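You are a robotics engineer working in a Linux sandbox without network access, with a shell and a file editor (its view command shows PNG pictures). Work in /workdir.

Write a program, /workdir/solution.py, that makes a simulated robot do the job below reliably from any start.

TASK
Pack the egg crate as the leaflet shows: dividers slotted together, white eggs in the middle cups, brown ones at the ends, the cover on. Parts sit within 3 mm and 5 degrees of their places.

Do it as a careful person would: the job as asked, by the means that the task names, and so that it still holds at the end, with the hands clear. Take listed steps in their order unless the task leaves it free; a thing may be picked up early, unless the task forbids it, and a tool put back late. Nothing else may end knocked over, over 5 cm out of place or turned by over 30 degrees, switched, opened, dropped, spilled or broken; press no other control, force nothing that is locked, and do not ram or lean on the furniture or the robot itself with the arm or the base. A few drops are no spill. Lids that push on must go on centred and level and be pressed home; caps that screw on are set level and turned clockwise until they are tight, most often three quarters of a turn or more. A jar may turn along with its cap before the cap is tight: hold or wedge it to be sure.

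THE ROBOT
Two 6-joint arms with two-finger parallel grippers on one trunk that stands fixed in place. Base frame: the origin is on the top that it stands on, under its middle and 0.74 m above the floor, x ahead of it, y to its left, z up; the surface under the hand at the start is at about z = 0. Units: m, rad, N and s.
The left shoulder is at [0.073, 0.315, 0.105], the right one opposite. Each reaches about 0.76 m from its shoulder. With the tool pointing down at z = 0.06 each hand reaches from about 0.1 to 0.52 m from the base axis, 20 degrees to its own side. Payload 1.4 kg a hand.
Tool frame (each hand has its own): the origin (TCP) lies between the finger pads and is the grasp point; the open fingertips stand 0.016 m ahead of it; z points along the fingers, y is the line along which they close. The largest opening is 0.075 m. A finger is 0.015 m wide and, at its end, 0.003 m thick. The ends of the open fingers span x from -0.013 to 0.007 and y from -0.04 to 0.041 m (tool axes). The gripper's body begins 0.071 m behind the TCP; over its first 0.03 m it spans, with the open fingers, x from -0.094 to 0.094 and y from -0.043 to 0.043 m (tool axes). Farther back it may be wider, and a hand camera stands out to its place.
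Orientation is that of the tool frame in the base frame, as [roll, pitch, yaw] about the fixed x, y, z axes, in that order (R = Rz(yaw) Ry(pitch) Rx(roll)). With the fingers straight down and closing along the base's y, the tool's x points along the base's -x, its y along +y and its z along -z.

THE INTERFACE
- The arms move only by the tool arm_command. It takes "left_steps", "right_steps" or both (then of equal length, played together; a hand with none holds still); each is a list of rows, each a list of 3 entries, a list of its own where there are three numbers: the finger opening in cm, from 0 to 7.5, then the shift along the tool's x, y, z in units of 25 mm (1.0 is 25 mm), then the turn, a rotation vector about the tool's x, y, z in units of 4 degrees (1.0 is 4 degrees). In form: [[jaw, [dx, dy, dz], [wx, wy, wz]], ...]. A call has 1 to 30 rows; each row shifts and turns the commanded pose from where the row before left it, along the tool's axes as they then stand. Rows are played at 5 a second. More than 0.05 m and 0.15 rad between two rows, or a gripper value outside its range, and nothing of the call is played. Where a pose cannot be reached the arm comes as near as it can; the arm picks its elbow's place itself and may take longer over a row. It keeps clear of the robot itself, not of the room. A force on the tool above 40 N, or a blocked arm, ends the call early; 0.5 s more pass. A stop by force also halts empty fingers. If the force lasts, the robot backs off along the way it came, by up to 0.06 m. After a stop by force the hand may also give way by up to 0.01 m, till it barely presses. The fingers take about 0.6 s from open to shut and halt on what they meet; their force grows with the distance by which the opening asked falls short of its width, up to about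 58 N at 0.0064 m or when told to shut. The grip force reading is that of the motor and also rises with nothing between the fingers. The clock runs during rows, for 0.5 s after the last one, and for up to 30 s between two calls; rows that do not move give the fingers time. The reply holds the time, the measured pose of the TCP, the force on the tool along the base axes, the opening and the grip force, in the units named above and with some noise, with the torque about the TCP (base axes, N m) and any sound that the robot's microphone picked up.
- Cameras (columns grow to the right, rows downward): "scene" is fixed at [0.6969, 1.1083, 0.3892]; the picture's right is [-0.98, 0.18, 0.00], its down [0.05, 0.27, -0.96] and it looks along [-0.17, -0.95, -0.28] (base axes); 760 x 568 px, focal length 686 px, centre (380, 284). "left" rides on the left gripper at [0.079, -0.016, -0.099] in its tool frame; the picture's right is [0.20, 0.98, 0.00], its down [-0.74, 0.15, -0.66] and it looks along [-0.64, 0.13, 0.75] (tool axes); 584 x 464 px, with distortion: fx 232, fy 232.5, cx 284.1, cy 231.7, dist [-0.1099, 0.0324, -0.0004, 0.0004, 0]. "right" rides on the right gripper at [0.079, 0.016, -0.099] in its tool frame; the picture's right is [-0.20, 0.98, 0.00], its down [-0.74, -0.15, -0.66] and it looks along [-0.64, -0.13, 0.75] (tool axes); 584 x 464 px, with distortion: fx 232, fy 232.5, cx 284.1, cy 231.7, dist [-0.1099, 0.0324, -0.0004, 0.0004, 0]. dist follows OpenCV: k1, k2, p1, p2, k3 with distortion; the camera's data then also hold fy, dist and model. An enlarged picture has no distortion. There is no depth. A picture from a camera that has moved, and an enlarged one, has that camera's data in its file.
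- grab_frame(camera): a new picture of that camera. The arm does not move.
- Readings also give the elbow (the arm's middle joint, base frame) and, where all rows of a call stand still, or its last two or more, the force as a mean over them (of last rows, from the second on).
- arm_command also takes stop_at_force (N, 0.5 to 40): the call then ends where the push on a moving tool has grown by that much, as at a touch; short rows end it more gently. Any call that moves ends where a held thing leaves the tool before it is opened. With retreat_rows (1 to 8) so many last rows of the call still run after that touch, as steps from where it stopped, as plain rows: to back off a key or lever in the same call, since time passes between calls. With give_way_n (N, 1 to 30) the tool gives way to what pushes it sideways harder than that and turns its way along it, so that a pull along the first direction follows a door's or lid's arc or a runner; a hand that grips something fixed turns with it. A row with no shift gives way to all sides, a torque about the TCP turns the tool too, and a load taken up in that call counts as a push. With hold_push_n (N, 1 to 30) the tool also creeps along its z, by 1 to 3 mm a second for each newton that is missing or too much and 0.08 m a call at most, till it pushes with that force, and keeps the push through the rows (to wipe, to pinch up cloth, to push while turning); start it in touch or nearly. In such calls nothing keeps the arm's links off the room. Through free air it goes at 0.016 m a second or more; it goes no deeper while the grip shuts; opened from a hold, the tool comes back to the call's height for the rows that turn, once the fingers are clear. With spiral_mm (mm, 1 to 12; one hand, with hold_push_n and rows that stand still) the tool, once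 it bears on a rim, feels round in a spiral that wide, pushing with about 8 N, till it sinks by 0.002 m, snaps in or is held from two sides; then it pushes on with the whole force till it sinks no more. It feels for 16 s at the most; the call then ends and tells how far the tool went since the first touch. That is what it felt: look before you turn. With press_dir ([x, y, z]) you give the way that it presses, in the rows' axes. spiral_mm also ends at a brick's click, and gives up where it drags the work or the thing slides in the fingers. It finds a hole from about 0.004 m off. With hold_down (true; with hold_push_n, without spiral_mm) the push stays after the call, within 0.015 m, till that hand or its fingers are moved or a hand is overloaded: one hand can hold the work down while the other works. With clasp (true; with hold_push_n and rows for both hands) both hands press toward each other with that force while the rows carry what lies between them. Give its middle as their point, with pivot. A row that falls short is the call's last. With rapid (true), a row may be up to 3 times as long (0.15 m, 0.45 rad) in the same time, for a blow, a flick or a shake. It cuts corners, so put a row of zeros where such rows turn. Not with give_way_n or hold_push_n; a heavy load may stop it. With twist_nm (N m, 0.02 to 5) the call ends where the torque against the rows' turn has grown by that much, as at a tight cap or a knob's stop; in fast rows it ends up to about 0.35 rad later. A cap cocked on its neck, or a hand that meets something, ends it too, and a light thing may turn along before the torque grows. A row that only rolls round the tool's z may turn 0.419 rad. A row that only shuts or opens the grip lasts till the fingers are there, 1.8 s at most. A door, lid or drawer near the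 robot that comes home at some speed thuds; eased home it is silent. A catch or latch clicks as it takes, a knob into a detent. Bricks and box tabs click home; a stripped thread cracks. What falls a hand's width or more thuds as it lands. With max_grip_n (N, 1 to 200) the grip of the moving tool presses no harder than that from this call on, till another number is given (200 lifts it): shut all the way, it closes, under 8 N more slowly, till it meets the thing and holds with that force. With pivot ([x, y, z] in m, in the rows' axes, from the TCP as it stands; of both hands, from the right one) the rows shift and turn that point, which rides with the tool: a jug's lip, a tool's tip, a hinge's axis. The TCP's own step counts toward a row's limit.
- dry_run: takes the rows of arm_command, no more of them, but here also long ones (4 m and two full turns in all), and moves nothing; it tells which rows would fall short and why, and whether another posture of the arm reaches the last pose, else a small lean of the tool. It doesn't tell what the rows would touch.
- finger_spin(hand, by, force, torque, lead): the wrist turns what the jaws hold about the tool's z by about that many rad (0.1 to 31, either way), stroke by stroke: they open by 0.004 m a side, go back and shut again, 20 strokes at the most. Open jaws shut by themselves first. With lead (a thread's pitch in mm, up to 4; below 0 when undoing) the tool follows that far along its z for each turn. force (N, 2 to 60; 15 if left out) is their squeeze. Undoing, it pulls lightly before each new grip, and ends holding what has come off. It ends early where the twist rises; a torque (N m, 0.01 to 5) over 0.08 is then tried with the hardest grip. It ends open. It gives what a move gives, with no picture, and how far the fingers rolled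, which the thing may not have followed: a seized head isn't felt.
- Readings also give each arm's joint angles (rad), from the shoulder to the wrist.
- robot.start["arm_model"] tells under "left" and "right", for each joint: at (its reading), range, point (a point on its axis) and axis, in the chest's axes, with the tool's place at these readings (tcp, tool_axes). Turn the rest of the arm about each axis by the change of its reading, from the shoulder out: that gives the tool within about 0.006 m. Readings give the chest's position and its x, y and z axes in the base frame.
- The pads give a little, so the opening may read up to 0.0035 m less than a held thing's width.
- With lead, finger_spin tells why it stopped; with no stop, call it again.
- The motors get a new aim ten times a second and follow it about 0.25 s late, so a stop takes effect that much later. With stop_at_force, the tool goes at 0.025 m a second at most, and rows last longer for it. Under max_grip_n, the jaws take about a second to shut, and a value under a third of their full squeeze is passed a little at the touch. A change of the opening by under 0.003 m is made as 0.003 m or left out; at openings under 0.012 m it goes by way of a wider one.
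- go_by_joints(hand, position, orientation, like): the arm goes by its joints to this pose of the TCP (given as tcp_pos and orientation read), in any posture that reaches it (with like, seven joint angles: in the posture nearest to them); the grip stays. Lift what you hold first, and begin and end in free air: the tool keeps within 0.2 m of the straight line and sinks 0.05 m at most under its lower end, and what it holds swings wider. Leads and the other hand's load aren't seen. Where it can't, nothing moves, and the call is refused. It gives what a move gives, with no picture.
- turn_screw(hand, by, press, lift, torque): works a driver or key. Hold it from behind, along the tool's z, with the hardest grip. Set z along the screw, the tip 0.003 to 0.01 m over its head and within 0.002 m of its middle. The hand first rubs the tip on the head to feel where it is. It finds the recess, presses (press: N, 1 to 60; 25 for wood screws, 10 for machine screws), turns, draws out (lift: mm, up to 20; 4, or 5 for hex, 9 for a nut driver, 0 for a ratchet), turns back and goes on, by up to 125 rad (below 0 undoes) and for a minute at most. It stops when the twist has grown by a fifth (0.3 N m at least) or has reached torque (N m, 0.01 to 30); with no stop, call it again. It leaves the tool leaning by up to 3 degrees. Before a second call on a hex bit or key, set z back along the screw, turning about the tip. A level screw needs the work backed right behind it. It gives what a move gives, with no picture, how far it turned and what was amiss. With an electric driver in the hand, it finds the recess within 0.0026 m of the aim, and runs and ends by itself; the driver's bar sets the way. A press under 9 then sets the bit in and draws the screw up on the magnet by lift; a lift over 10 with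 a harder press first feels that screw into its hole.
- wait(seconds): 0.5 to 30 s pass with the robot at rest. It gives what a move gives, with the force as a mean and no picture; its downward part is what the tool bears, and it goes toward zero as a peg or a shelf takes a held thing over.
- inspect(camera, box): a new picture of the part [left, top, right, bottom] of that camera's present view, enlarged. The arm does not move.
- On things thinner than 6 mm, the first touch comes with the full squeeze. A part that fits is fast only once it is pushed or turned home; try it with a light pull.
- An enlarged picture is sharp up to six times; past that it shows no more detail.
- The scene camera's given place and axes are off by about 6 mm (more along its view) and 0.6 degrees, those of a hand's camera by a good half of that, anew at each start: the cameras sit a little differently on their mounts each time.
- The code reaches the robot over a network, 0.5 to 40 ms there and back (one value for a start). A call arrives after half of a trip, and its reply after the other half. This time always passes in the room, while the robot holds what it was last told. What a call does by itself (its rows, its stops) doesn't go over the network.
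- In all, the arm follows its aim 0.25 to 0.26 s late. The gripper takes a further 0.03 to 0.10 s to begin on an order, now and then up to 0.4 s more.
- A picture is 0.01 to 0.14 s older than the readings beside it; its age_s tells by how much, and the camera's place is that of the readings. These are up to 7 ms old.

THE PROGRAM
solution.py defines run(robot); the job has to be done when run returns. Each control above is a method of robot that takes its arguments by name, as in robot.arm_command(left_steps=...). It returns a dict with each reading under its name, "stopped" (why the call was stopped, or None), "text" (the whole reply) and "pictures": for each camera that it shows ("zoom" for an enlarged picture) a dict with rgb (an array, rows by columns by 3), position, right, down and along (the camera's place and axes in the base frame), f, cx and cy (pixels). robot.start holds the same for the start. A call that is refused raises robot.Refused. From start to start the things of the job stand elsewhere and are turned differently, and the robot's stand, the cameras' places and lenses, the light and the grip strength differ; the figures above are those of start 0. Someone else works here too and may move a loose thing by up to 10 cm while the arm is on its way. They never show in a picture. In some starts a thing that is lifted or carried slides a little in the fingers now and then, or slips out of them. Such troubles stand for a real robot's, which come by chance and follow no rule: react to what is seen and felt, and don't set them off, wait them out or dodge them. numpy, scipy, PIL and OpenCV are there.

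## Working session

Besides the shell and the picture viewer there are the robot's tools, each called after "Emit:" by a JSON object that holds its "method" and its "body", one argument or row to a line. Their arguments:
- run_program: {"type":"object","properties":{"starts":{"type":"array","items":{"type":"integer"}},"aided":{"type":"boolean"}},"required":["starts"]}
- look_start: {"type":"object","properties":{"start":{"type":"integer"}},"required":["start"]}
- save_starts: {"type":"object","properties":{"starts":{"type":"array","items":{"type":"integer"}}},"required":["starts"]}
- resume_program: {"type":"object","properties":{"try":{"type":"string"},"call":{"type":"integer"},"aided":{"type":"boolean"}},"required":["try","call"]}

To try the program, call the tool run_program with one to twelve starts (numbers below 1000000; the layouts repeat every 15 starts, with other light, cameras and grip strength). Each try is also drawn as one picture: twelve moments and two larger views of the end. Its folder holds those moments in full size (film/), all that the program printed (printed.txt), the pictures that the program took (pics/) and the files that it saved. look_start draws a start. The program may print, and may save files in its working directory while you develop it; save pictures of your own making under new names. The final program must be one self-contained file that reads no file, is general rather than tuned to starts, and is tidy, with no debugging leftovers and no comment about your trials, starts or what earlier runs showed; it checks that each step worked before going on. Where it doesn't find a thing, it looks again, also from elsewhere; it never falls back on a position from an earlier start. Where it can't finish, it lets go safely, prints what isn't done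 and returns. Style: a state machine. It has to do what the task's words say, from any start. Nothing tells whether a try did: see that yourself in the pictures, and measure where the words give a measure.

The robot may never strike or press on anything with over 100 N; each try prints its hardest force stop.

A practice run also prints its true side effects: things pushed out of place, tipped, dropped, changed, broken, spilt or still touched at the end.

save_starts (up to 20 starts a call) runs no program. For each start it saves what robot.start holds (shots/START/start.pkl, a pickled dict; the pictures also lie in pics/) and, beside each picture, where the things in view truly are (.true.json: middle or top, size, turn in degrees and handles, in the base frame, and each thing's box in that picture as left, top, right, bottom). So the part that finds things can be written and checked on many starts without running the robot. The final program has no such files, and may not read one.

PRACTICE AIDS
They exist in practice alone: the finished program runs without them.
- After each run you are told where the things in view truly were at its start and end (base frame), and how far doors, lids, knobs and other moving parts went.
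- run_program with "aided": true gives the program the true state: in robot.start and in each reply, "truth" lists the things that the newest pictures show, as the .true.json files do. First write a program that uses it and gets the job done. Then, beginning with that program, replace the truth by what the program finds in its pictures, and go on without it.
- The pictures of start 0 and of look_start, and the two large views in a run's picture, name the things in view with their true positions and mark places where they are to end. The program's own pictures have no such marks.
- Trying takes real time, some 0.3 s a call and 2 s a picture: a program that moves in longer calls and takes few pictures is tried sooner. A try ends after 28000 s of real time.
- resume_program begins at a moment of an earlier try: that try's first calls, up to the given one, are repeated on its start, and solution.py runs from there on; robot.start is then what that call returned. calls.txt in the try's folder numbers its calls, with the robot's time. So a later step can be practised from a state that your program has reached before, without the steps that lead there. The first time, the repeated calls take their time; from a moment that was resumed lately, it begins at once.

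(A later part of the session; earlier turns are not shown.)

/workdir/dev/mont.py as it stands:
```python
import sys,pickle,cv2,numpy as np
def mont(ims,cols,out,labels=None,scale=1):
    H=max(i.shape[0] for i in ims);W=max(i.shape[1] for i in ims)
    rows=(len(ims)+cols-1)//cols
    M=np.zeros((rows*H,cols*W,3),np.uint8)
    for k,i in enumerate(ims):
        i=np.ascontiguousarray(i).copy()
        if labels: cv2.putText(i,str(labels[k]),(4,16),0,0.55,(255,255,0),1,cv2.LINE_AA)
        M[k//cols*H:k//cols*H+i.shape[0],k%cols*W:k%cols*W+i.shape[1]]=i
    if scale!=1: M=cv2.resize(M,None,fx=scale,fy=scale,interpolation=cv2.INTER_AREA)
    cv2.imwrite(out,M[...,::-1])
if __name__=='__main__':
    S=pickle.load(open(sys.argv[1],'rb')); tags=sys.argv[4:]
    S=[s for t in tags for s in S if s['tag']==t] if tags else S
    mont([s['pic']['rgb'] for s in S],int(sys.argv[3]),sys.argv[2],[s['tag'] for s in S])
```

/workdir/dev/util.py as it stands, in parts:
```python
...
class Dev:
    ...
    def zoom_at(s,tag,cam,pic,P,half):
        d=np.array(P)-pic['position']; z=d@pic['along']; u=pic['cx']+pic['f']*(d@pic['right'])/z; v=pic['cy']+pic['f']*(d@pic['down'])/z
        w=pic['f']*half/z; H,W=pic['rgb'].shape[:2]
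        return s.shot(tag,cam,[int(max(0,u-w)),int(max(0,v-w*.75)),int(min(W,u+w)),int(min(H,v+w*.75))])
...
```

View /workdir/v/a.png

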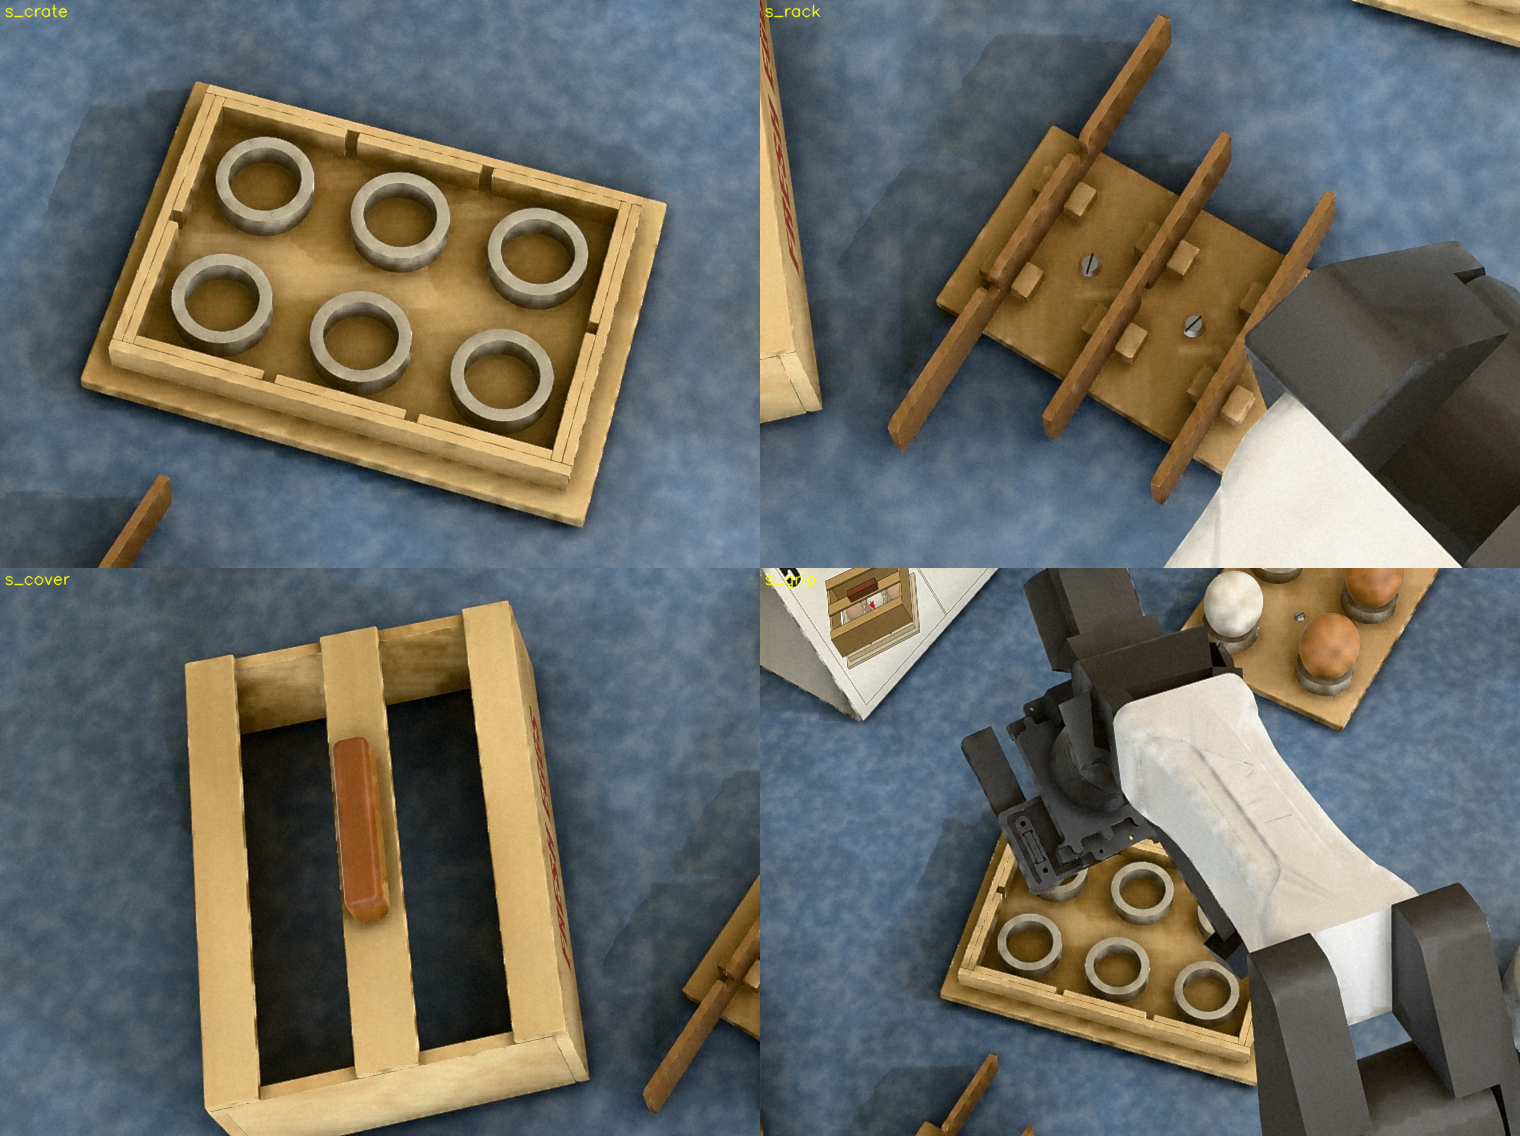

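View /workdir/v/b.png

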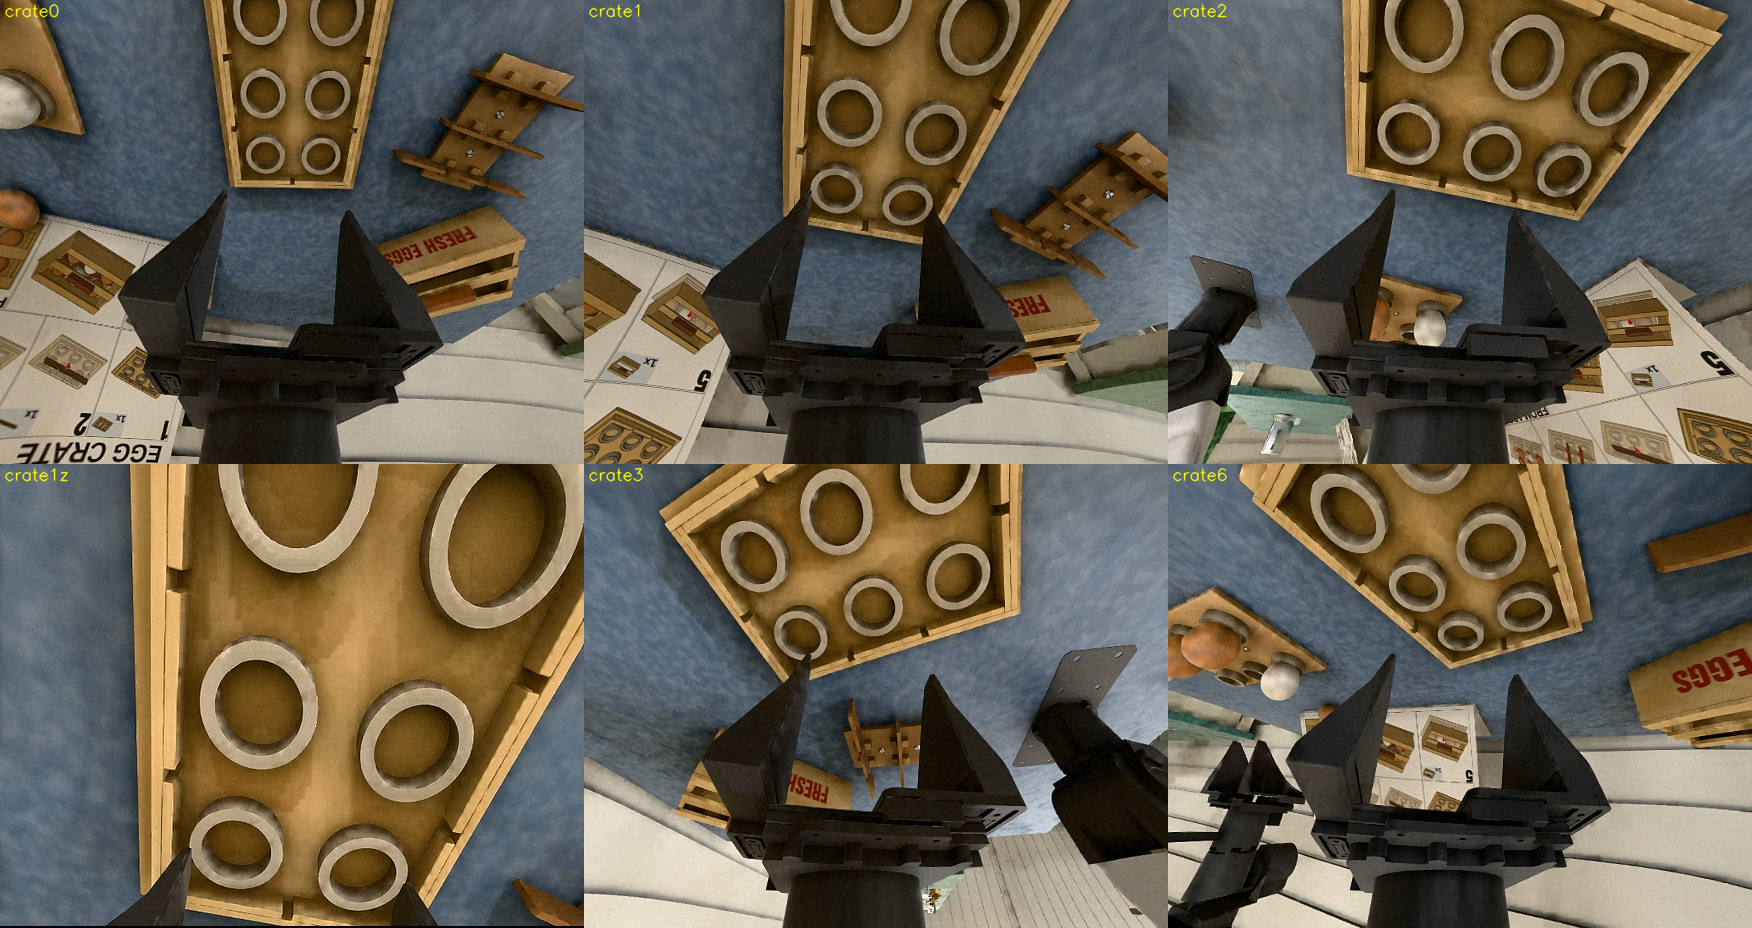

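```bash
cd /workdir; python3 - <<'E'
import sys;sys.path.insert(0,'dev')
from mont import mont
import pickle,cv2,numpy as np
S={s['tag']:s for s in pickle.load(open('runs/005_start8/shots.pkl','rb'))}
def crop(t,x,y,w=96,h=72,k=6): return cv2.resize(S[t]['pic']['rgb'][y:y+h,x:x+w],None,fx=k,fy=k,interpolation=cv2.INTER_NEAREST)
mont([crop('crate1',190,30),crop('crate1z',125,85),crop('s_crate',310,110),S['rack2z']['pic']['rgb'],S['rack1z']['pic']['rgb'],S['crate4z']['pic']['rgb']],3,'v/a.png')
E
```

```text
(no output)
```

View /workdir/v/a.png

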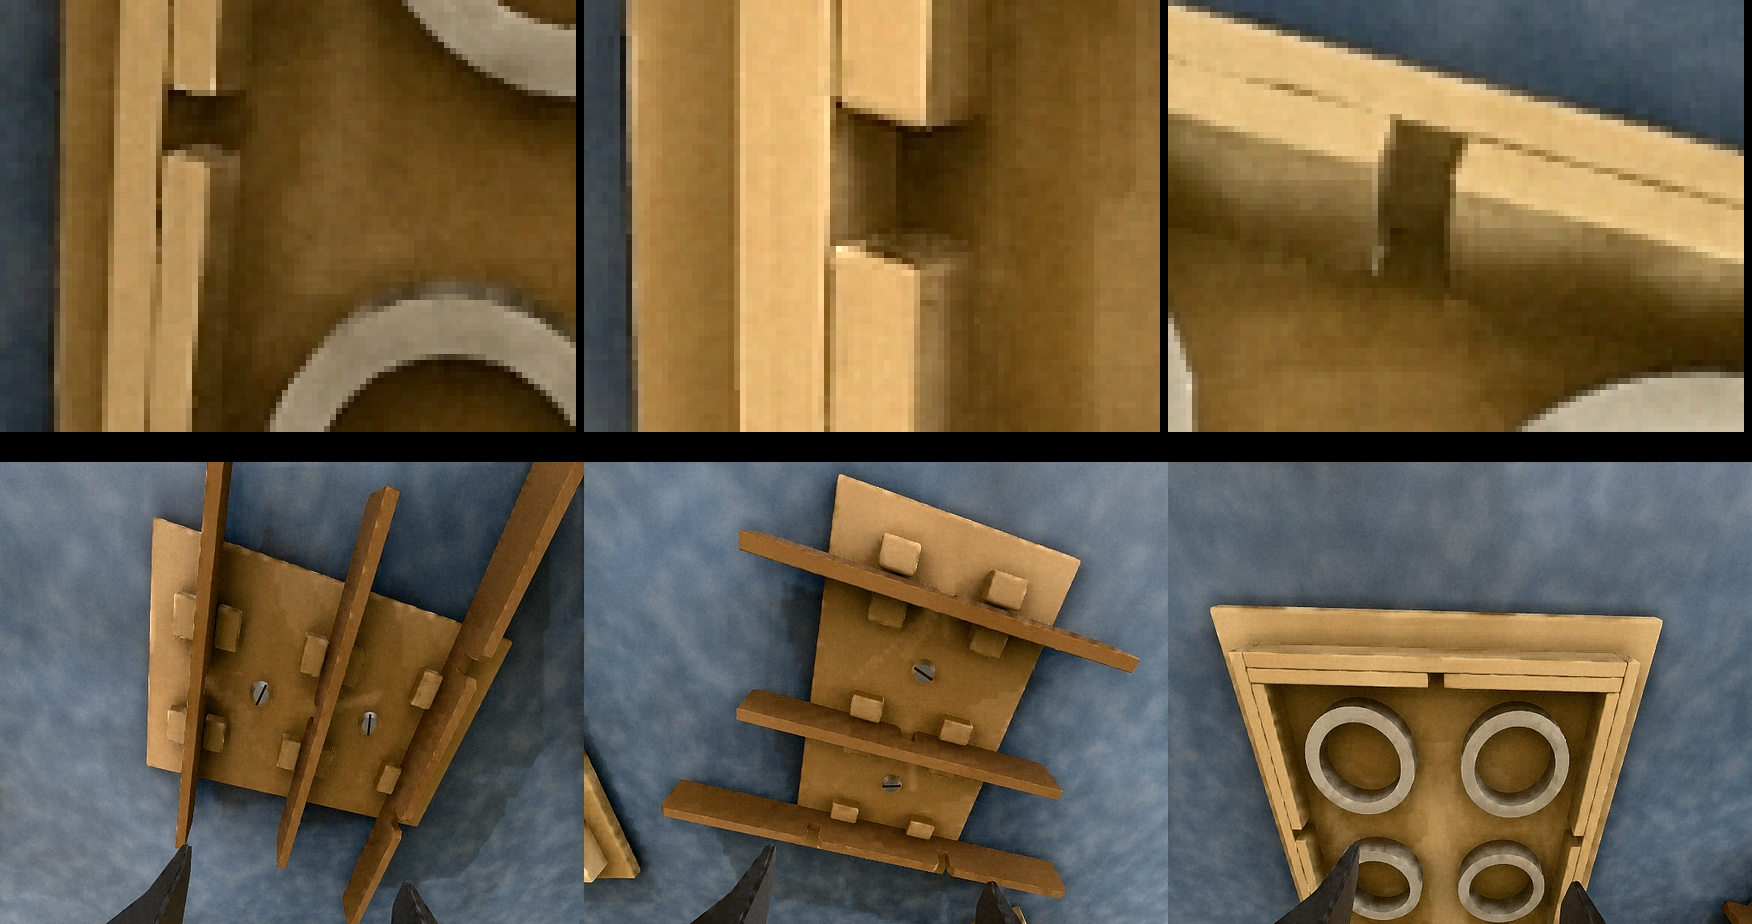

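```bash
cd /workdir; cat > src/01_geom.py <<'E'
import itertools
import math

import cv2
import numpy as np
from scipy.spatial import ConvexHull
from scipy.spatial.transform import Rotation

MM = 0.001
DEG = math.pi / 180
X, Y, Z = np.eye(3)


# ---------------------------------------------------------------- poses

def pose(R=None, p=None):
    T = np.eye(4)
    if R is not None:
        T[:3, :3] = R
    if p is not None:
        T[:3, 3] = p
    return T


def turn(vector):
    return Rotation.from_rotvec(np.asarray(vector, float)).as_matrix()


def turn_vector(R):
    return Rotation.from_matrix(R).as_rotvec()


def inv(T):
    return pose(T[:3, :3].T, -T[:3, :3].T @ T[:3, 3])


def apply(T, points):
    return np.asarray(points) @ T[:3, :3].T + T[:3, 3]


def flat(x, y, yaw, z=0.0):
    """An upright pose."""
    return pose(turn(Z * yaw), [x, y, z])


def yaw_of(T):
    return math.atan2(T[1, 0], T[0, 0])


def shifted(T, d):
    return pose(T[:3, :3], T[:3, 3] + d)


def unit(v):
    v = np.asarray(v, float)
    return v / np.maximum(np.linalg.norm(v, axis=-1, keepdims=True), 1e-12)


def angle(a, b):
    return math.acos(float(np.clip(unit(a) @ unit(b), -1, 1)))


def swing(a, b):
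    """The shortest turn that takes direction a to direction b."""
    axis = np.cross(a, b)
    return turn(unit(axis if np.linalg.norm(axis) > 1e-9 else np.cross(a, [0.6, 0.8, 0.1])) * angle(a, b))


def gap(A, B):
    """Shift and turn, along the base axes, that take pose A to pose B."""
    return np.r_[B[:3, 3] - A[:3, 3], turn_vector(B[:3, :3] @ A[:3, :3].T)]


def nudged(T, d):
    return pose(turn(d[3:]) @ T[:3, :3], T[:3, 3] + d[:3])


def between(A, B, share):
    return nudged(A, gap(A, B) * share)


def down(yaw, tilt=0.0, lean=0.0):
    """Tool axes: fingers down, the camera behind the heading `yaw`; `tilt` swings the fingers toward
    the heading and `lean` to its left."""
    return turn(Z * yaw) @ turn(-Y * tilt) @ turn(X * lean) @ np.diag([-1.0, 1.0, -1.0])

E
cat > src/02_shape.py <<'E'

# ---------------------------------------------------------------- solid models

TABLE, WOOD, FLOOR, GREY, TEAK, HANDLE, BROWN, WHITE, PAPER, HAND = range(10)
# Colour of each surface: log lightness, log red/green, log green/blue.
COLOURS = np.array([[4.65, -0.25, -0.22], [5.00, 0.20, 0.45], [4.50, 0.30, 0.75], [5.05, 0.05, 0.10],
                    [4.35, 0.42, 0.60], [4.50, 0.62, 0.50], [4.80, 0.45, 0.50], [5.25, 0.04, 0.08],
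                    [5.20, 0.05, 0.08], [3.90, 0.03, 0.00]])


class Shape:
    """A rigid thing made of convex pieces and rings, with sample points along its edges."""

    def __init__(self):
        self.pieces, self.rings, self.corners = [], [], []
        self.points, self.tangents = np.zeros((0, 3)), np.zeros((0, 3))

    def _add_edge(self, points, tangents):
        self.points = np.vstack([self.points, points])
        self.tangents = np.vstack([self.tangents, np.broadcast_to(tangents, points.shape)])

    def hull(self, corners, surface, spacing=5 * MM):
        corners = np.asarray(corners, float)
        planes = []
        for plane in ConvexHull(corners).equations:
            if not any(np.allclose(plane, other, atol=1e-6) for other in planes):
                planes.append(plane)
        planes = np.array(planes)
        self.pieces.append((planes, surface))
        self.corners.append(corners)
        on = np.abs(corners @ planes[:, :3].T + planes[:, 3]) < 1e-7
        for i, j in itertools.combinations(range(len(corners)), 2):
            length = np.linalg.norm(corners[j] - corners[i])
            if spacing and (on[i] & on[j]).sum() >= 2 and length > 2.5 * MM:
                count = max(2, round(length / spacing))
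                share = (np.arange(count)[:, None] + 0.5) / count
                self._add_edge(corners[i] + share * (corners[j] - corners[i]), (corners[j] - corners[i]) / length)
        return self

    def box(self, xs, ys, zs, surface, spacing=5 * MM):
        return self.hull(list(itertools.product(xs, ys, zs)), surface, spacing)

    def ring(self, x, y, inner, outer, bottom, top):
        self.rings.append((x, y, inner, outer, bottom, top))
        a = np.linspace(0, 2 * math.pi, 24, endpoint=False)
        for radius in (inner, outer):
            self._add_edge(np.c_[x + radius * np.cos(a), y + radius * np.sin(a), np.full(24, top)],
                           np.c_[-np.sin(a), np.cos(a), 0 * a])
        return self

    def edges(self, eye):
        return self.points, self.tangents

    def cast(self, eye, rays):
        """Distance, normal and surface of the first hit of each ray."""
        dist, normal, surface = np.full(len(rays), np.inf), np.zeros_like(rays), np.zeros(len(rays), int)

        def take(hit, t, n, kind):
            hit = hit & (t > 0) & (t < dist)
            dist[hit], normal[hit], surface[hit] = t[hit], np.broadcast_to(n, rays.shape)[hit], kind

        for planes, kind in self.pieces:
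            rate = rays @ planes[:, :3].T
            rate[np.abs(rate) < 1e-12] = 1e-12
            t = -(planes[:, :3] @ eye + planes[:, 3]) / rate
            entry = np.where(rate < 0, t, -np.inf)
            first = entry.max(1)
            take(first < np.where(rate > 0, t, np.inf).min(1), first, planes[entry.argmax(1), :3], kind)
        for x, y, inner, outer, bottom, top in self.rings:
            o, d = eye[:2] - (x, y), rays[:, :2]
            t = (top - eye[2]) / np.minimum(rays[:, 2], -1e-9)
            radius = np.linalg.norm(o + t[:, None] * d, axis=1)
            take((radius > inner) & (radius < outer), t, Z, GREY)
            a, b = (d * d).sum(1) + 1e-12, d @ o
            for r, sign in ((outer, 1), (inner, -1)):
                root = b * b - a * (o @ o - r * r)
                t = (-b - sign * np.sqrt(np.maximum(root, 0))) / a
                z = eye[2] + t * rays[:, 2]
                take((root > 0) & (z > bottom) & (z < top), t, np.c_[sign * (o + t[:, None] * d) / r, 0 * t], GREY)
        return dist, normal, surface


class EggShape:
    """An egg about its middle, with its long axis along z."""

    def __init__(self, surface, radius=21.5 * MM, half=28.5 * MM, taper=0.0, full=0.0):
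        self.surface, self.axes = surface, np.array([radius, radius, half])
        t = np.linspace(0, math.pi, 181)
        self.r = radius * np.sin(t) * (1 + taper * np.cos(t) + full * np.cos(t) ** 2)
        self.z = half * np.cos(t)
        self.slope = np.arctan2(-np.gradient(self.z), np.gradient(self.r))

    def support(self, normals):
        """The points of the shell that have these normals."""
        slope = np.arccos(np.clip(normals[:, 2], -1, 1))
        r, z = np.interp(slope, self.slope, self.r), np.interp(slope, self.slope, self.z)
        return np.c_[unit(normals[:, :2]) * r[:, None], z]

    def edges(self, eye):
        toward = unit(eye)
        a = np.linspace(0, 2 * math.pi, 96, endpoint=False)[:, None]
        first = unit(np.cross(toward, [0.6, 0.8, 0.01]))
        out = np.cos(a) * first + np.sin(a) * np.cross(toward, first)
        normals = out
        for _ in range(3):
            sine = (self.support(normals) * normals).sum(1, keepdims=True) / np.linalg.norm(eye)
            normals = out * np.sqrt(np.maximum(1 - sine ** 2, 0)) + toward * sine
        points = self.support(normals)
        return points, unit(np.cross(normals, points - eye))

    def cast(self, eye, rays):
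        o, d = eye / self.axes, rays / self.axes
        a, b = (d * d).sum(1), d @ o
        root = b * b - a * (o @ o - 1)
        t = (-b - np.sqrt(np.maximum(root, 0))) / a
        normal = unit((o + t[:, None] * d) / self.axes)
        return np.where((root > 0) & (t > 0), t, np.inf), normal, np.full(len(rays), self.surface)


class Body:
    """A shape at a pose."""

    def __init__(self, shape, T):
        self.shape, self.T = shape, T

    @property
    def at(self):
        return self.T[:3, 3]

    def cast(self, eye, rays):
        dist, normal, surface = self.shape.cast(apply(inv(self.T), eye), rays @ self.T[:3, :3])
        return dist, normal @ self.T[:3, :3].T, surface


def cast_all(bodies, eye, rays):
    """First hits among the bodies: distance, normal, surface and the body's index (-1: the table)."""
    dist, normal = np.full(len(rays), np.inf), np.tile(Z, (len(rays), 1))
    surface, index = np.full(len(rays), TABLE), np.full(len(rays), -1)
    for k, body in enumerate(bodies):
        d, n, s = body.cast(eye, rays)
        hit = d < dist
        dist[hit], normal[hit], surface[hit], index[hit] = d[hit], n[hit], s[hit], k
    return dist, normal, surface, index

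E
cat > src/03_view.py <<'E'

# ---------------------------------------------------------------- pictures and edge fitting

CHANNEL_WEIGHT = np.array([0.6, 1.5, 1.0])


class View:
    """A picture with its camera."""

    def __init__(self, picture):
        self.rgb = np.asarray(picture["rgb"])
        self.height, self.width = self.rgb.shape[:2]
        axes = np.column_stack([picture["right"], picture["down"], picture["along"]])
        self.T = pose(Rotation.from_matrix(axes).as_matrix(), picture["position"])
        self.focal = np.array([picture["f"], picture.get("fy", picture["f"])])
        self.centre = np.array([picture["cx"], picture["cy"]]) - 0.5
        self.dist = np.array(picture.get("dist", np.zeros(5)), float)
        log = np.log(self.rgb.astype(np.float32) + 16)
        self.colour = np.dstack([log.mean(2), log[..., 0] - log[..., 1], log[..., 1] - log[..., 2]])
        self.blurred = {}
        self.fixtures = []

    @property
    def eye(self):
        return self.T[:3, 3]

    def smooth(self, sigma):
        if sigma not in self.blurred:
            self.blurred[sigma] = cv2.GaussianBlur(self.colour, (0, 0), sigma)
        return self.blurred[sigma]

    def _distort(self, xy):
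        k1, k2, p1, p2, k3 = self.dist
        x, y = xy[..., 0], xy[..., 1]
        rr = np.minimum(x * x + y * y, 4.0)
        gain = 1 + rr * (k1 + rr * (k2 + rr * k3))
        return np.stack([x * gain + 2 * p1 * x * y + p2 * (rr + 2 * x * x),
                         y * gain + 2 * p2 * x * y + p1 * (rr + 2 * y * y)], -1)

    def project(self, points):
        local = (np.asarray(points) - self.eye) @ self.T[:3, :3]
        xy = local[..., :2] / np.maximum(local[..., 2:], 1e-4)
        return (self._distort(xy) if self.dist.any() else xy) * self.focal + self.centre

    def rays(self, pixels):
        seen = (np.asarray(pixels, float) - self.centre) / self.focal
        xy = seen.copy()
        for _ in range(8 if self.dist.any() else 0):
            xy += seen - self._distort(xy)
        return unit(np.concatenate([xy, np.ones_like(xy[..., :1])], -1)) @ self.T[:3, :3].T

    def on_level(self, pixels, z):
        rays = self.rays(pixels)
        return self.eye + rays * (z - self.eye[2]) / np.minimum(rays[..., 2:], -1e-3)

    def inside(self, pixels, margin=3):
        u, v = pixels[..., 0], pixels[..., 1]
        return (u >= margin) & (v >= margin) & (u <= self.width - 1 - margin) & (v <= self.height - 1 - margin)

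    def scale(self, point):
        """Pixels per metre at this point."""
        return self.focal[0] / max(np.linalg.norm(point - self.eye), 0.02)


def sample(image, pixels):
    pixels = pixels.astype(np.float32)
    return cv2.remap(image, pixels[..., 0], pixels[..., 1], cv2.INTER_LINEAR, borderMode=cv2.BORDER_REPLICATE)


class Edges:
    """The edge points of a body that a view should show, with the colour step expected across each."""

    def __init__(self, view, body, others=(), side=1.3, least=0.12):
        points, tangents = body.shape.edges(apply(inv(body.T), view.eye))
        world = apply(body.T, points)
        pixels = view.project(world)
        along = view.project(world + 1e-4 * tangents @ body.T[:3, :3].T) - pixels
        keep = np.flatnonzero(view.inside(pixels) & (np.linalg.norm(along, axis=1) > 2e-5 * view.scale(body.at)))
        bodies = [body, *others, *view.fixtures]
        reach = np.linalg.norm(world[keep] - view.eye, axis=1)
        first = 1 if isinstance(body.shape, EggShape) else 0
        hidden = cast_all(bodies[first:], view.eye, unit(world[keep] - view.eye))[0] < reach - 0.3 * MM
        keep, reach = keep[~hidden], reach[~hidden]
        across = unit(along[keep]) @ np.array([[0, 1.0], [-1.0, 0]])
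        if first:
            side = max(side, 1.8 * MM * view.scale(body.at))
        sides = [cast_all(bodies, view.eye, view.rays(pixels[keep] + sign * side * across)) for sign in (-1, 1)]
        colours, clear = [], np.ones(len(keep), bool)
        for dist, normal, surface, index in sides:
            colour = COLOURS[surface]
            colour[:, 0] += 0.45 * (np.maximum(normal[:, 2], 0) - 1) * ((surface != BROWN) & (surface != WHITE))
            colour[:, 0] -= 0.25 * (dist > reach + 5 * MM)
            colours.append(colour)
            clear &= (index == 0) | (dist > reach - 1.5 * MM)
        step = (colours[1] - colours[0]) * CHANNEL_WEIGHT
        clear &= (np.linalg.norm(step, axis=1) > least) & ((sides[0][3] == 0) | (sides[1][3] == 0))
        self.view, self.index = view, keep[clear]
        self.points, self.tangents = points[self.index], tangents[self.index]
        self.across, self.step = across[clear], step[clear]
        self.surfaces = np.c_[sides[0][2], sides[1][2]][clear]

    def __len__(self):
        return len(self.index)

    def search(self, T, reach, blur):
        """Looks across each edge for its colour step: the pixels found and how well they agree."""
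        pixels = self.view.project(apply(T, self.points))
        stride = max(0.5, blur / 2)
        offsets = np.arange(-math.ceil(reach / stride) - 2, math.ceil(reach / stride) + 3) * stride
        line = pixels[:, None] + offsets[None, :, None] * self.across[:, None]
        along = self.across[:, None, ::-1] * (1, -1)
        image = self.view.smooth(blur)
        profile = sum(sample(image, line + k * blur * along) for k in (-1.5, 0, 1.5)) / 3 * CHANNEL_WEIGHT
        slope = (profile[:, 2:] - profile[:, :-2]) * (1.3 * math.hypot(blur, 0.7) / stride)
        size = np.linalg.norm(self.step, axis=1)[:, None]
        response = np.einsum("nsc,nc->ns", slope, self.step) / size
        alike = response / (np.linalg.norm(slope, axis=2) + 1e-6)
        middle, offsets = response[:, 1:-1], offsets[2:-2]
        peak = (middle >= response[:, :-2]) & (middle > response[:, 2:]) & self.view.inside(line[:, 2:-2], 2)
        merit = peak * np.clip((middle - 0.03) / (0.4 * size), 0, 1) * np.clip((alike[:, 1:-1] - 0.3) / 0.4, 0, 1)
        strength = np.clip(middle / size, 0, 1)
        best = (merit * (1 + strength) * np.exp(-0.5 * (offsets / (0.7 * reach)) ** 2)).argmax(1)
        rows = np.arange(len(best))
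        left, top, right = (response[rows, best + k] for k in range(3))
        fine = np.clip(0.5 * (left - right) / np.minimum(left - 2 * top + right, -1e-9), -0.5, 0.5)
        return pixels + (offsets[best] + fine * stride)[:, None] * self.across, merit[rows, best]

    def linearised(self, T, found):
        """Distances to the pixels found, and their derivatives by the body's shift and turn."""
        world = apply(T, self.points)
        pixels = self.view.project(world)
        by_shift = np.column_stack([((self.view.project(world + 1e-5 * axis) - pixels) * self.across).sum(1) / 1e-5
                                    for axis in (X, Y, Z)])
        return ((found - pixels) * self.across).sum(1), np.c_[by_shift, np.cross(world - T[:3, 3], by_shift)]


class Fit:
    """A pose found in pictures: `support` is the share of the expected edge points that are there."""

    def __init__(self, T, support=0.0, count=0, spread=np.full(6, np.inf), misfit=np.inf):
        self.T, self.support, self.count, self.spread, self.misfit = T, support, count, spread, misfit


def belief(shift, tilt, axes=np.eye(3)):
    """Weights for a pose known to within these shifts and turns along the axes given."""
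    frame = np.kron(np.eye(2), axes)
    return frame @ np.diag(1 / np.r_[np.broadcast_to(shift, 3), np.broadcast_to(tilt, 3)] ** 2) @ frame.T


def fit_pose(views, body, prior, others=(), reaches=(8, 4, 2, 1.5), anchor=None):
    """Moves the body until its edges lie on those in the views."""
    T, anchor = body.T, body.T if anchor is None else anchor
    for reach in reaches:
        sets = [Edges(view, Body(body.shape, T), others, side=max(1.3, reach / 4)) for view in views]
        sets = [edges for edges in sets if len(edges)]
        if sum(map(len, sets)) < 8:
            return Fit(T)
        found = [edges.search(T, reach, max(0.6, reach / 5)) for edges in sets]
        merit = np.concatenate([m for _, m in found])
        for width in (0.6 * reach, 0.4 * reach, 0.3 * reach, 0.3 * reach):
            parts = [edges.linearised(T, pixels) for edges, (pixels, _) in zip(sets, found)]
            miss, J = np.concatenate([m for m, _ in parts]), np.vstack([j for _, j in parts])
            weight = merit / (1 + (miss / width) ** 2) ** 2 / max(0.6, reach / 3) ** 2
            H = J.T @ (J * weight[:, None]) + prior
            T = nudged(T, np.linalg.solve(H, J.T @ (weight * miss) + prior @ gap(T, anchor)))
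    good = (merit > 0.4) & (np.abs(miss) < 0.7 * reach)
    misfit = math.sqrt(np.mean(miss[good] ** 2)) if good.any() else np.inf
    return Fit(T, float(good.mean()), int(good.sum()), np.sqrt(np.diag(np.linalg.inv(H))), misfit)


def slide_pose(view, body, moves, others=(), blur=2.0):
    """Of the body's poses after each of these shifts and turns, the one whose edges agree best with the view."""
    edges = Edges(view, body, others, side=max(1.3, blur))
    if len(edges) < 8:
        return body.T, 0.0
    pick = slice(None, None, len(edges) // 260 + 1)
    image = view.smooth(blur)
    slopes = [cv2.Sobel(image, cv2.CV_32F, dx, 1 - dx, scale=blur / 3) for dx in (1, 0)]
    arms = edges.points[pick] @ body.T[:3, :3].T
    across, step = edges.across[pick], edges.step[pick]
    world = np.einsum("mij,nj->mni", turn(moves[:, 3:]), arms) + body.at + moves[:, None, :3]
    pixels = view.project(world)
    weights = (step * CHANNEL_WEIGHT / (step ** 2).sum(1, keepdims=True)).astype(np.float32)
    response = sum(np.einsum("mnc,nc->mn", sample(slope, pixels), weights) * across[:, k] for k, slope in enumerate(slopes))
    score = (np.clip(response / 0.5, -0.3, 1) * view.inside(pixels)).mean(1)
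    return nudged(body.T, moves[score.argmax()]), float(score.max())


def grid(shift, step, yaw=0.0, yaw_step=1.0):
    """Level shifts and turns about the vertical, up to these sizes."""
    shifts = np.arange(-round(shift / step), round(shift / step) + 1) * step
    yaws = np.arange(-round(yaw / yaw_step), round(yaw / yaw_step) + 1) * yaw_step
    return np.array([(x, y, 0, 0, 0, a) for x in shifts for y in shifts for a in yaws])

E
cat > dev/lib.py <<'E'
import glob,pickle,json,sys,time
for _f in sorted(glob.glob('/workdir/src/0*.py')):
    exec(compile(open(_f).read(),_f,'exec'))
sys.path.insert(0,'/workdir/dev')
from mont import mont
np.set_printoptions(precision=3,suppress=True,linewidth=170)
def load_shots(run): return {s['tag']:s for s in pickle.load(open(glob.glob(f'/workdir/runs/{run:03d}_*/shots.pkl')[0],'rb'))}
def draw(view,bodies,k=1,others=(),crop=None,found=True):
    im=cv2.resize(view.rgb,None,fx=k,fy=k,interpolation=cv2.INTER_CUBIC) if k!=1 else view.rgb.copy()
    for b in bodies:
        e=Edges(view,b,[o for o in list(bodies)+list(others) if o is not b])
        if not len(e): continue
        px=view.project(apply(b.T,e.points)); f,m=e.search(b.T,1.5,0.6)
        for p,q,mm in zip(px,f,m):
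            ok=mm>0.4 and np.linalg.norm(p-q)<1.05
            c=(p+0.5)*k-0.5
            cv2.circle(im,(int(c[0]*16),int(c[1]*16)),14,(0,255,0) if ok else (255,0,0),-1,cv2.LINE_AA,4)
    if crop: im=im[crop[1]*k:crop[3]*k,crop[0]*k:crop[2]*k]
    return im
def truth_T(th,z=0): return flat(th['centre'][0],th['centre'][1],th['yaw']*DEG,z)
def fmt(d): return f'{np.round(d[:3]*1e3,1)}mm {np.round(d[3:]/DEG,2)}deg'
def calibrate(make,par,items,prior,fixed=(),rounds=4,others=lambda it:(),verbose=True):
    """items: list of dict(view,T). Bundle-adjust shape parameters."""
    names=[k for k in par if k not in fixed]
    for rnd in range(rounds):
        sh=make(**par); shs=[make(**{**par,k:par[k]+0.002}) for k in names]
        n=len(names); H=np.eye(n)/3**2; g=np.zeros(n)
        for it in items:
            v=it['view']
            f=fit_pose([v],Body(sh,it['T']),prior,others(it),reaches=(4,2,1.5) if rnd<2 else (2,1.5)); it['T']=T=f.T; it['fit']=f
            e=Edges(v,Body(sh,T),others(it)); reach=[5,3,2,1.5,1.5,1.5,1.5,1.5][rnd]
            px,m=e.search(T,reach,0.6); miss,J=e.linearised(T,px)
            eye=apply(inv(T),v.eye); p0=v.project(apply(T,e.points))
            Js=np.column_stack([((v.project(apply(T,s.edges(eye)[0][e.index]))-p0)*e.across).sum(1)/0.002 if len(s.edges(eye)[0])==len(sh.edges(eye)[0]) else np.zeros(len(e)) for s in shs])
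            w=m/(1+(miss/(0.5*reach))**2)**2/0.6**2
            A=J.T@(J*w[:,None])+prior; B=J.T@(Js*w[:,None]); C=Js.T@(Js*w[:,None])
            H+=C-B.T@np.linalg.solve(A,B); g+=Js.T@(w*miss)-B.T@np.linalg.solve(A,J.T@(w*miss))
        d=np.linalg.solve(H,g); sd=np.sqrt(np.diag(np.linalg.inv(H)))
        for k,x in zip(names,d): par[k]+=x
    if verbose:
        print({k:f'{par[k]:.2f}±{s:.2f}' for k,s in zip(names,sd)})
        print([f"{it['fit'].support:.2f}/{it['fit'].misfit:.2f}" for it in items])
    return par
E
cat > dev/cal_crate.py <<'E'
exec(open('/workdir/dev/lib.py').read())
def make(bx,by,bz,ox,oy,wx,wy,ix,iy,top,gw,gx,cx,cy,ri,ro,rz,ch):
    s=Shape(); m=lambda *a: np.array(a)*MM
    s.box(m(-bx,bx),m(-by,by),m(0,bz),WOOD)
    s.box(m(-ix,ix),m(-iy,iy),m(0.5,bz+0.01),FLOOR,0)
    for g in (-1,1):
        s.hull([m(x,g*y,z) for x in(-ox,ox) for y,z in((wy,bz),(oy,bz),(oy,top-ch),(oy-ch,top),(wy,top))],WOOD)
        s.hull([m(g*x,y,z) for y in(-oy,oy) for x,z in((wx,bz),(ox,bz),(ox,top-ch),(ox-ch,top),(wx,top))],WOOD)
        for a,b in((-wx,-gx-gw),(-gx+gw,gx-gw),(gx+gw,wx)): s.box(m(a,b),m(g*iy,g*wy),m(bz,top),WOOD)
        for a,b in((-wy,-gw),(gw,wy)): s.box(m(g*ix,g*wx),m(a,b),m(bz,top),WOOD)
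        for x in(-cx,0,cx): s.ring(*m(x,g*cy,ri,ro,bz,rz))
    return s
par=dict(bx=107,by=77,bz=6,ox=97.5,oy=67.5,wx=92.5,wy=62.5,ix=88.5,iy=58.5,top=27,gw=2.75,gx=30,cx=60,cy=30,ri=15.5,ro=21,rz=19,ch=0.1)
S=load_shots(5); T0=flat(0.277,0.104,13*DEG); sh=make(**par); items=[]
for t in S:
    if t=='s_crate' or t.startswith('crate'):
        v=View(S[t]['pic']); t0=time.time()
        T,sc=slide_pose(v,Body(sh,T0),grid(0.024,0.003,6*DEG,1.5*DEG),blur=3)
        f=fit_pose([v],Body(sh,T),belief(0.02,5*DEG),reaches=(10,8,6,4,3,2))
        print(t,f'{sc:.2f} {f.support:.2f} {f.count} {f.misfit:.2f}',fmt(gap(T0,f.T)),f'{time.time()-t0:.2f}')
        items.append(dict(view=v,T=f.T,tag=t))
calibrate(make,par,items,belief(0.05,10*DEG),fixed=('bx','ch'),rounds=6)
sh=make(**par)
for it in items: print(it['tag'],fmt(gap(T0,it['T'])))
mont([draw(it['view'],[Body(sh,it['T'])]) for it in items if it['tag'] in('s_crate','crate1z','crate4z','crate2z')],2,'v/a.png')
E
python3 dev/cal_crate.py
```

```text
s_crate 0.83 0.57 601 0.59 [-0.3  0.8  2. ]mm [0.31 0.11 0.28]deg 0.27
crate0 0.89 0.75 559 0.65 [ 2.1  8.3 -5.3]mm [-1.02  0.04 -2.44]deg 0.26
crate0z 0.83 0.61 465 0.56 [ 1.9  8.6 -6. ]mm [-0.1   0.6  -2.29]deg 0.21
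crate1 0.72 0.67 465 0.67 [ 2.8  8.5 -3.1]mm [-3.    0.2  -2.02]deg 0.23
crate1z 0.58 0.58 340 0.37 [2.4 8.6 0.5]mm [ 0.25  0.98 -2.02]deg 0.19
crate2 0.79 0.63 465 0.51 [ 8.4  0.4 -3.8]mm [ 0.32  1.42 -2.33]deg 0.26
crate2z 0.57 0.52 301 0.67 [ 9.1  1.  -0.5]mm [ 1.74 -0.31 -2.42]deg 0.18
crate3 0.60 0.63 447 0.71 [-5.2  6.3 -4.8]mm [-2.48  0.95 -1.46]deg 0.25
crate3z 0.45 0.51 312 0.58 [-4.8  5.9 -4.1]mm [-3.13  0.1  -1.9 ]deg 0.21
crate4 0.66 0.62 600 0.72 [ 2.   4.9 -2.8]mm [-0.17  2.57 -2.53]deg 0.27
crate4z 0.67 0.61 368 0.68 [ 2.6  5.8 -0.7]mm [ 2.02  1.3  -2.11]deg 0.20
crate5 0.86 0.67 265 0.63 [ 1.7 12.1 -7.8]mm [-1.04 -4.02 -2.68]deg 0.19
crate5z 0.65 0.57 213 0.67 [ 2.2 11.8 -9.5]mm [ 0.35 -3.74 -2.27]deg 0.15
crate6 0.59 0.67 457 0.59 [ 7.7  5.5 -2.8]mm [ 3.14  1.3  -2.24]deg 0.25
crate6z 0.50 0.63 393 0.47 [ 7.4  4.6 -0.4]mm [ 0.91  0.83 -2.12]deg 0.18
{'by': '77.50±0.03', 'bz': '0.93±0.14', 'ox': '96.65±0.03', 'oy': '66.75±0.02', 'wx': '91.97±0.09', 'wy': '62.21±0.06', 'ix': '87.74±0.03', 'iy': '57.87±0.02', 'top': '19.86±0.11', 'gw': '2.70±0.02', 'gx': '29.86±0.03', 'cx': '59.75±0.02', 'cy': '29.92±0.02', 'ri': '15.22±0.01', 'ro': '21.09±0.01', 'rz': '14.99±0.12'}
['0.54/0.53', '0.90/0.38', '0.77/0.43', '0.79/0.48', '0.61/0.42', '0.76/0.52', '0.38/0.56', '0.74/0.51', '0.30/0.55', '0.63/0.52', '0.50/0.40', '0.76/0.45', '0.71/0.43', '0.67/0.43', '0.33/0.50']
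s_crate [-1.7  5.4 13.4]mm [2.66 0.25 0.47]deg
crate0 [1.7 8.5 4. ]mm [ 0.06  0.6  -2.24]deg
crate0z [1.5 8.5 3.4]mm [ 0.07  0.8  -2.23]deg
crate1 [2.6 8.6 3.5]mm [-0.3   0.72 -2.04]deg
crate1z [2.4 8.5 2.9]mm [-0.11  0.92 -2.01]deg
crate2 [8.2 0.5 4.8]mm [ 0.24  1.61 -2.3 ]deg
crate2z [8.5 0.3 2.1]mm [-0.58  0.54 -2.32]deg
crate3 [-5.   7.   0.9]mm [ 0.56  1.   -1.87]deg
crate3z [-5.1  6.  -2.4]mm [-2.49  0.69 -1.95]deg
crate4 [2.5 4.6 2.7]mm [ 0.21  1.34 -2.27]deg
crate4z [ 2.6  5.4 -0.3]mm [ 0.85  1.82 -2.17]deg
crate5 [ 1.4 11.3  2.6]mm [ 0.27 -0.52 -1.99]deg
crate5z [ 1.4 11.2  2.2]mm [ 0.41 -0.5  -1.95]deg
crate6 [7.2 4.6 2.2]mm [ 0.61  0.64 -2.18]deg
crate6z [ 7.2  4.6 -1.1]mm [ 0.13  0.86 -2.17]deg
```

```bash
cd /workdir; sed -i "s/^par=dict.*/par=dict(bx=107,by=77,bz=8,ox=97,oy=67,wx=92.3,wy=62.3,ix=88,iy=58,top=27,gw=2.7,gx=30,cx=60,cy=30,ri=15.3,ro=21.1,rz=22,ch=1.0)/; s/fixed=('bx','ch')/fixed=('cx','top','ch')/" dev/cal_crate.py; python3 dev/cal_crate.py | tail -17
```

```text
{'bx': '107.09±0.03', 'by': '77.06±0.03', 'bz': '10.53±0.05', 'ox': '98.05±0.03', 'oy': '67.98±0.03', 'wx': '92.53±0.08', 'wy': '62.51±0.04', 'ix': '88.01±0.02', 'iy': '58.04±0.02', 'gw': '2.68±0.02', 'gx': '29.98±0.02', 'cy': '30.02±0.01', 'ri': '15.57±0.01', 'ro': '20.99±0.01', 'rz': '24.08±0.03'}
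['0.77/0.34', '0.91/0.37', '0.87/0.30', '0.84/0.32', '0.84/0.31', '0.86/0.32', '0.87/0.34', '0.85/0.33', '0.85/0.33', '0.71/0.37', '0.71/0.35', '0.88/0.34', '0.81/0.28', '0.94/0.29', '0.93/0.26']
s_crate [-0.8  2.5  5.3]mm [ 0.23 -0.11  0.36]deg
crate0 [ 1.4  8.5 -4. ]mm [ 0.02  0.81 -2.23]deg
crate0z [ 1.3  8.5 -4.2]mm [ 0.02  1.01 -2.24]deg
crate1 [ 2.4  8.5 -4.4]mm [-0.02  0.82 -2.04]deg
crate1z [ 2.4  8.6 -4.5]mm [ 0.07  0.94 -2.02]deg
crate2 [ 8.1  0.6 -3. ]mm [ 0.37  1.37 -2.27]deg
crate2z [ 8.   0.7 -3.1]mm [ 0.56  1.48 -2.28]deg
crate3 [-5.   7.1 -7.5]mm [ 0.72  0.66 -1.97]deg
crate3z [-5.   7.  -7.5]mm [ 0.45  0.82 -1.95]deg
crate4 [ 2.9  4.9 -5.6]mm [ 0.08  1.03 -2.31]deg
crate4z [ 3.1  5.  -5.7]mm [ 0.1   0.91 -2.28]deg
crate5 [ 0.8 11.2 -2.9]mm [-0.14  1.04 -2.01]deg
crate5z [ 0.7 11.2 -2.7]mm [-0.07  1.29 -2.  ]deg
crate6 [ 7.3  4.6 -5.2]mm [ 0.65  0.77 -2.17]deg
crate6z [ 7.3  4.7 -5.3]mm [ 0.73  0.78 -2.15]deg
```

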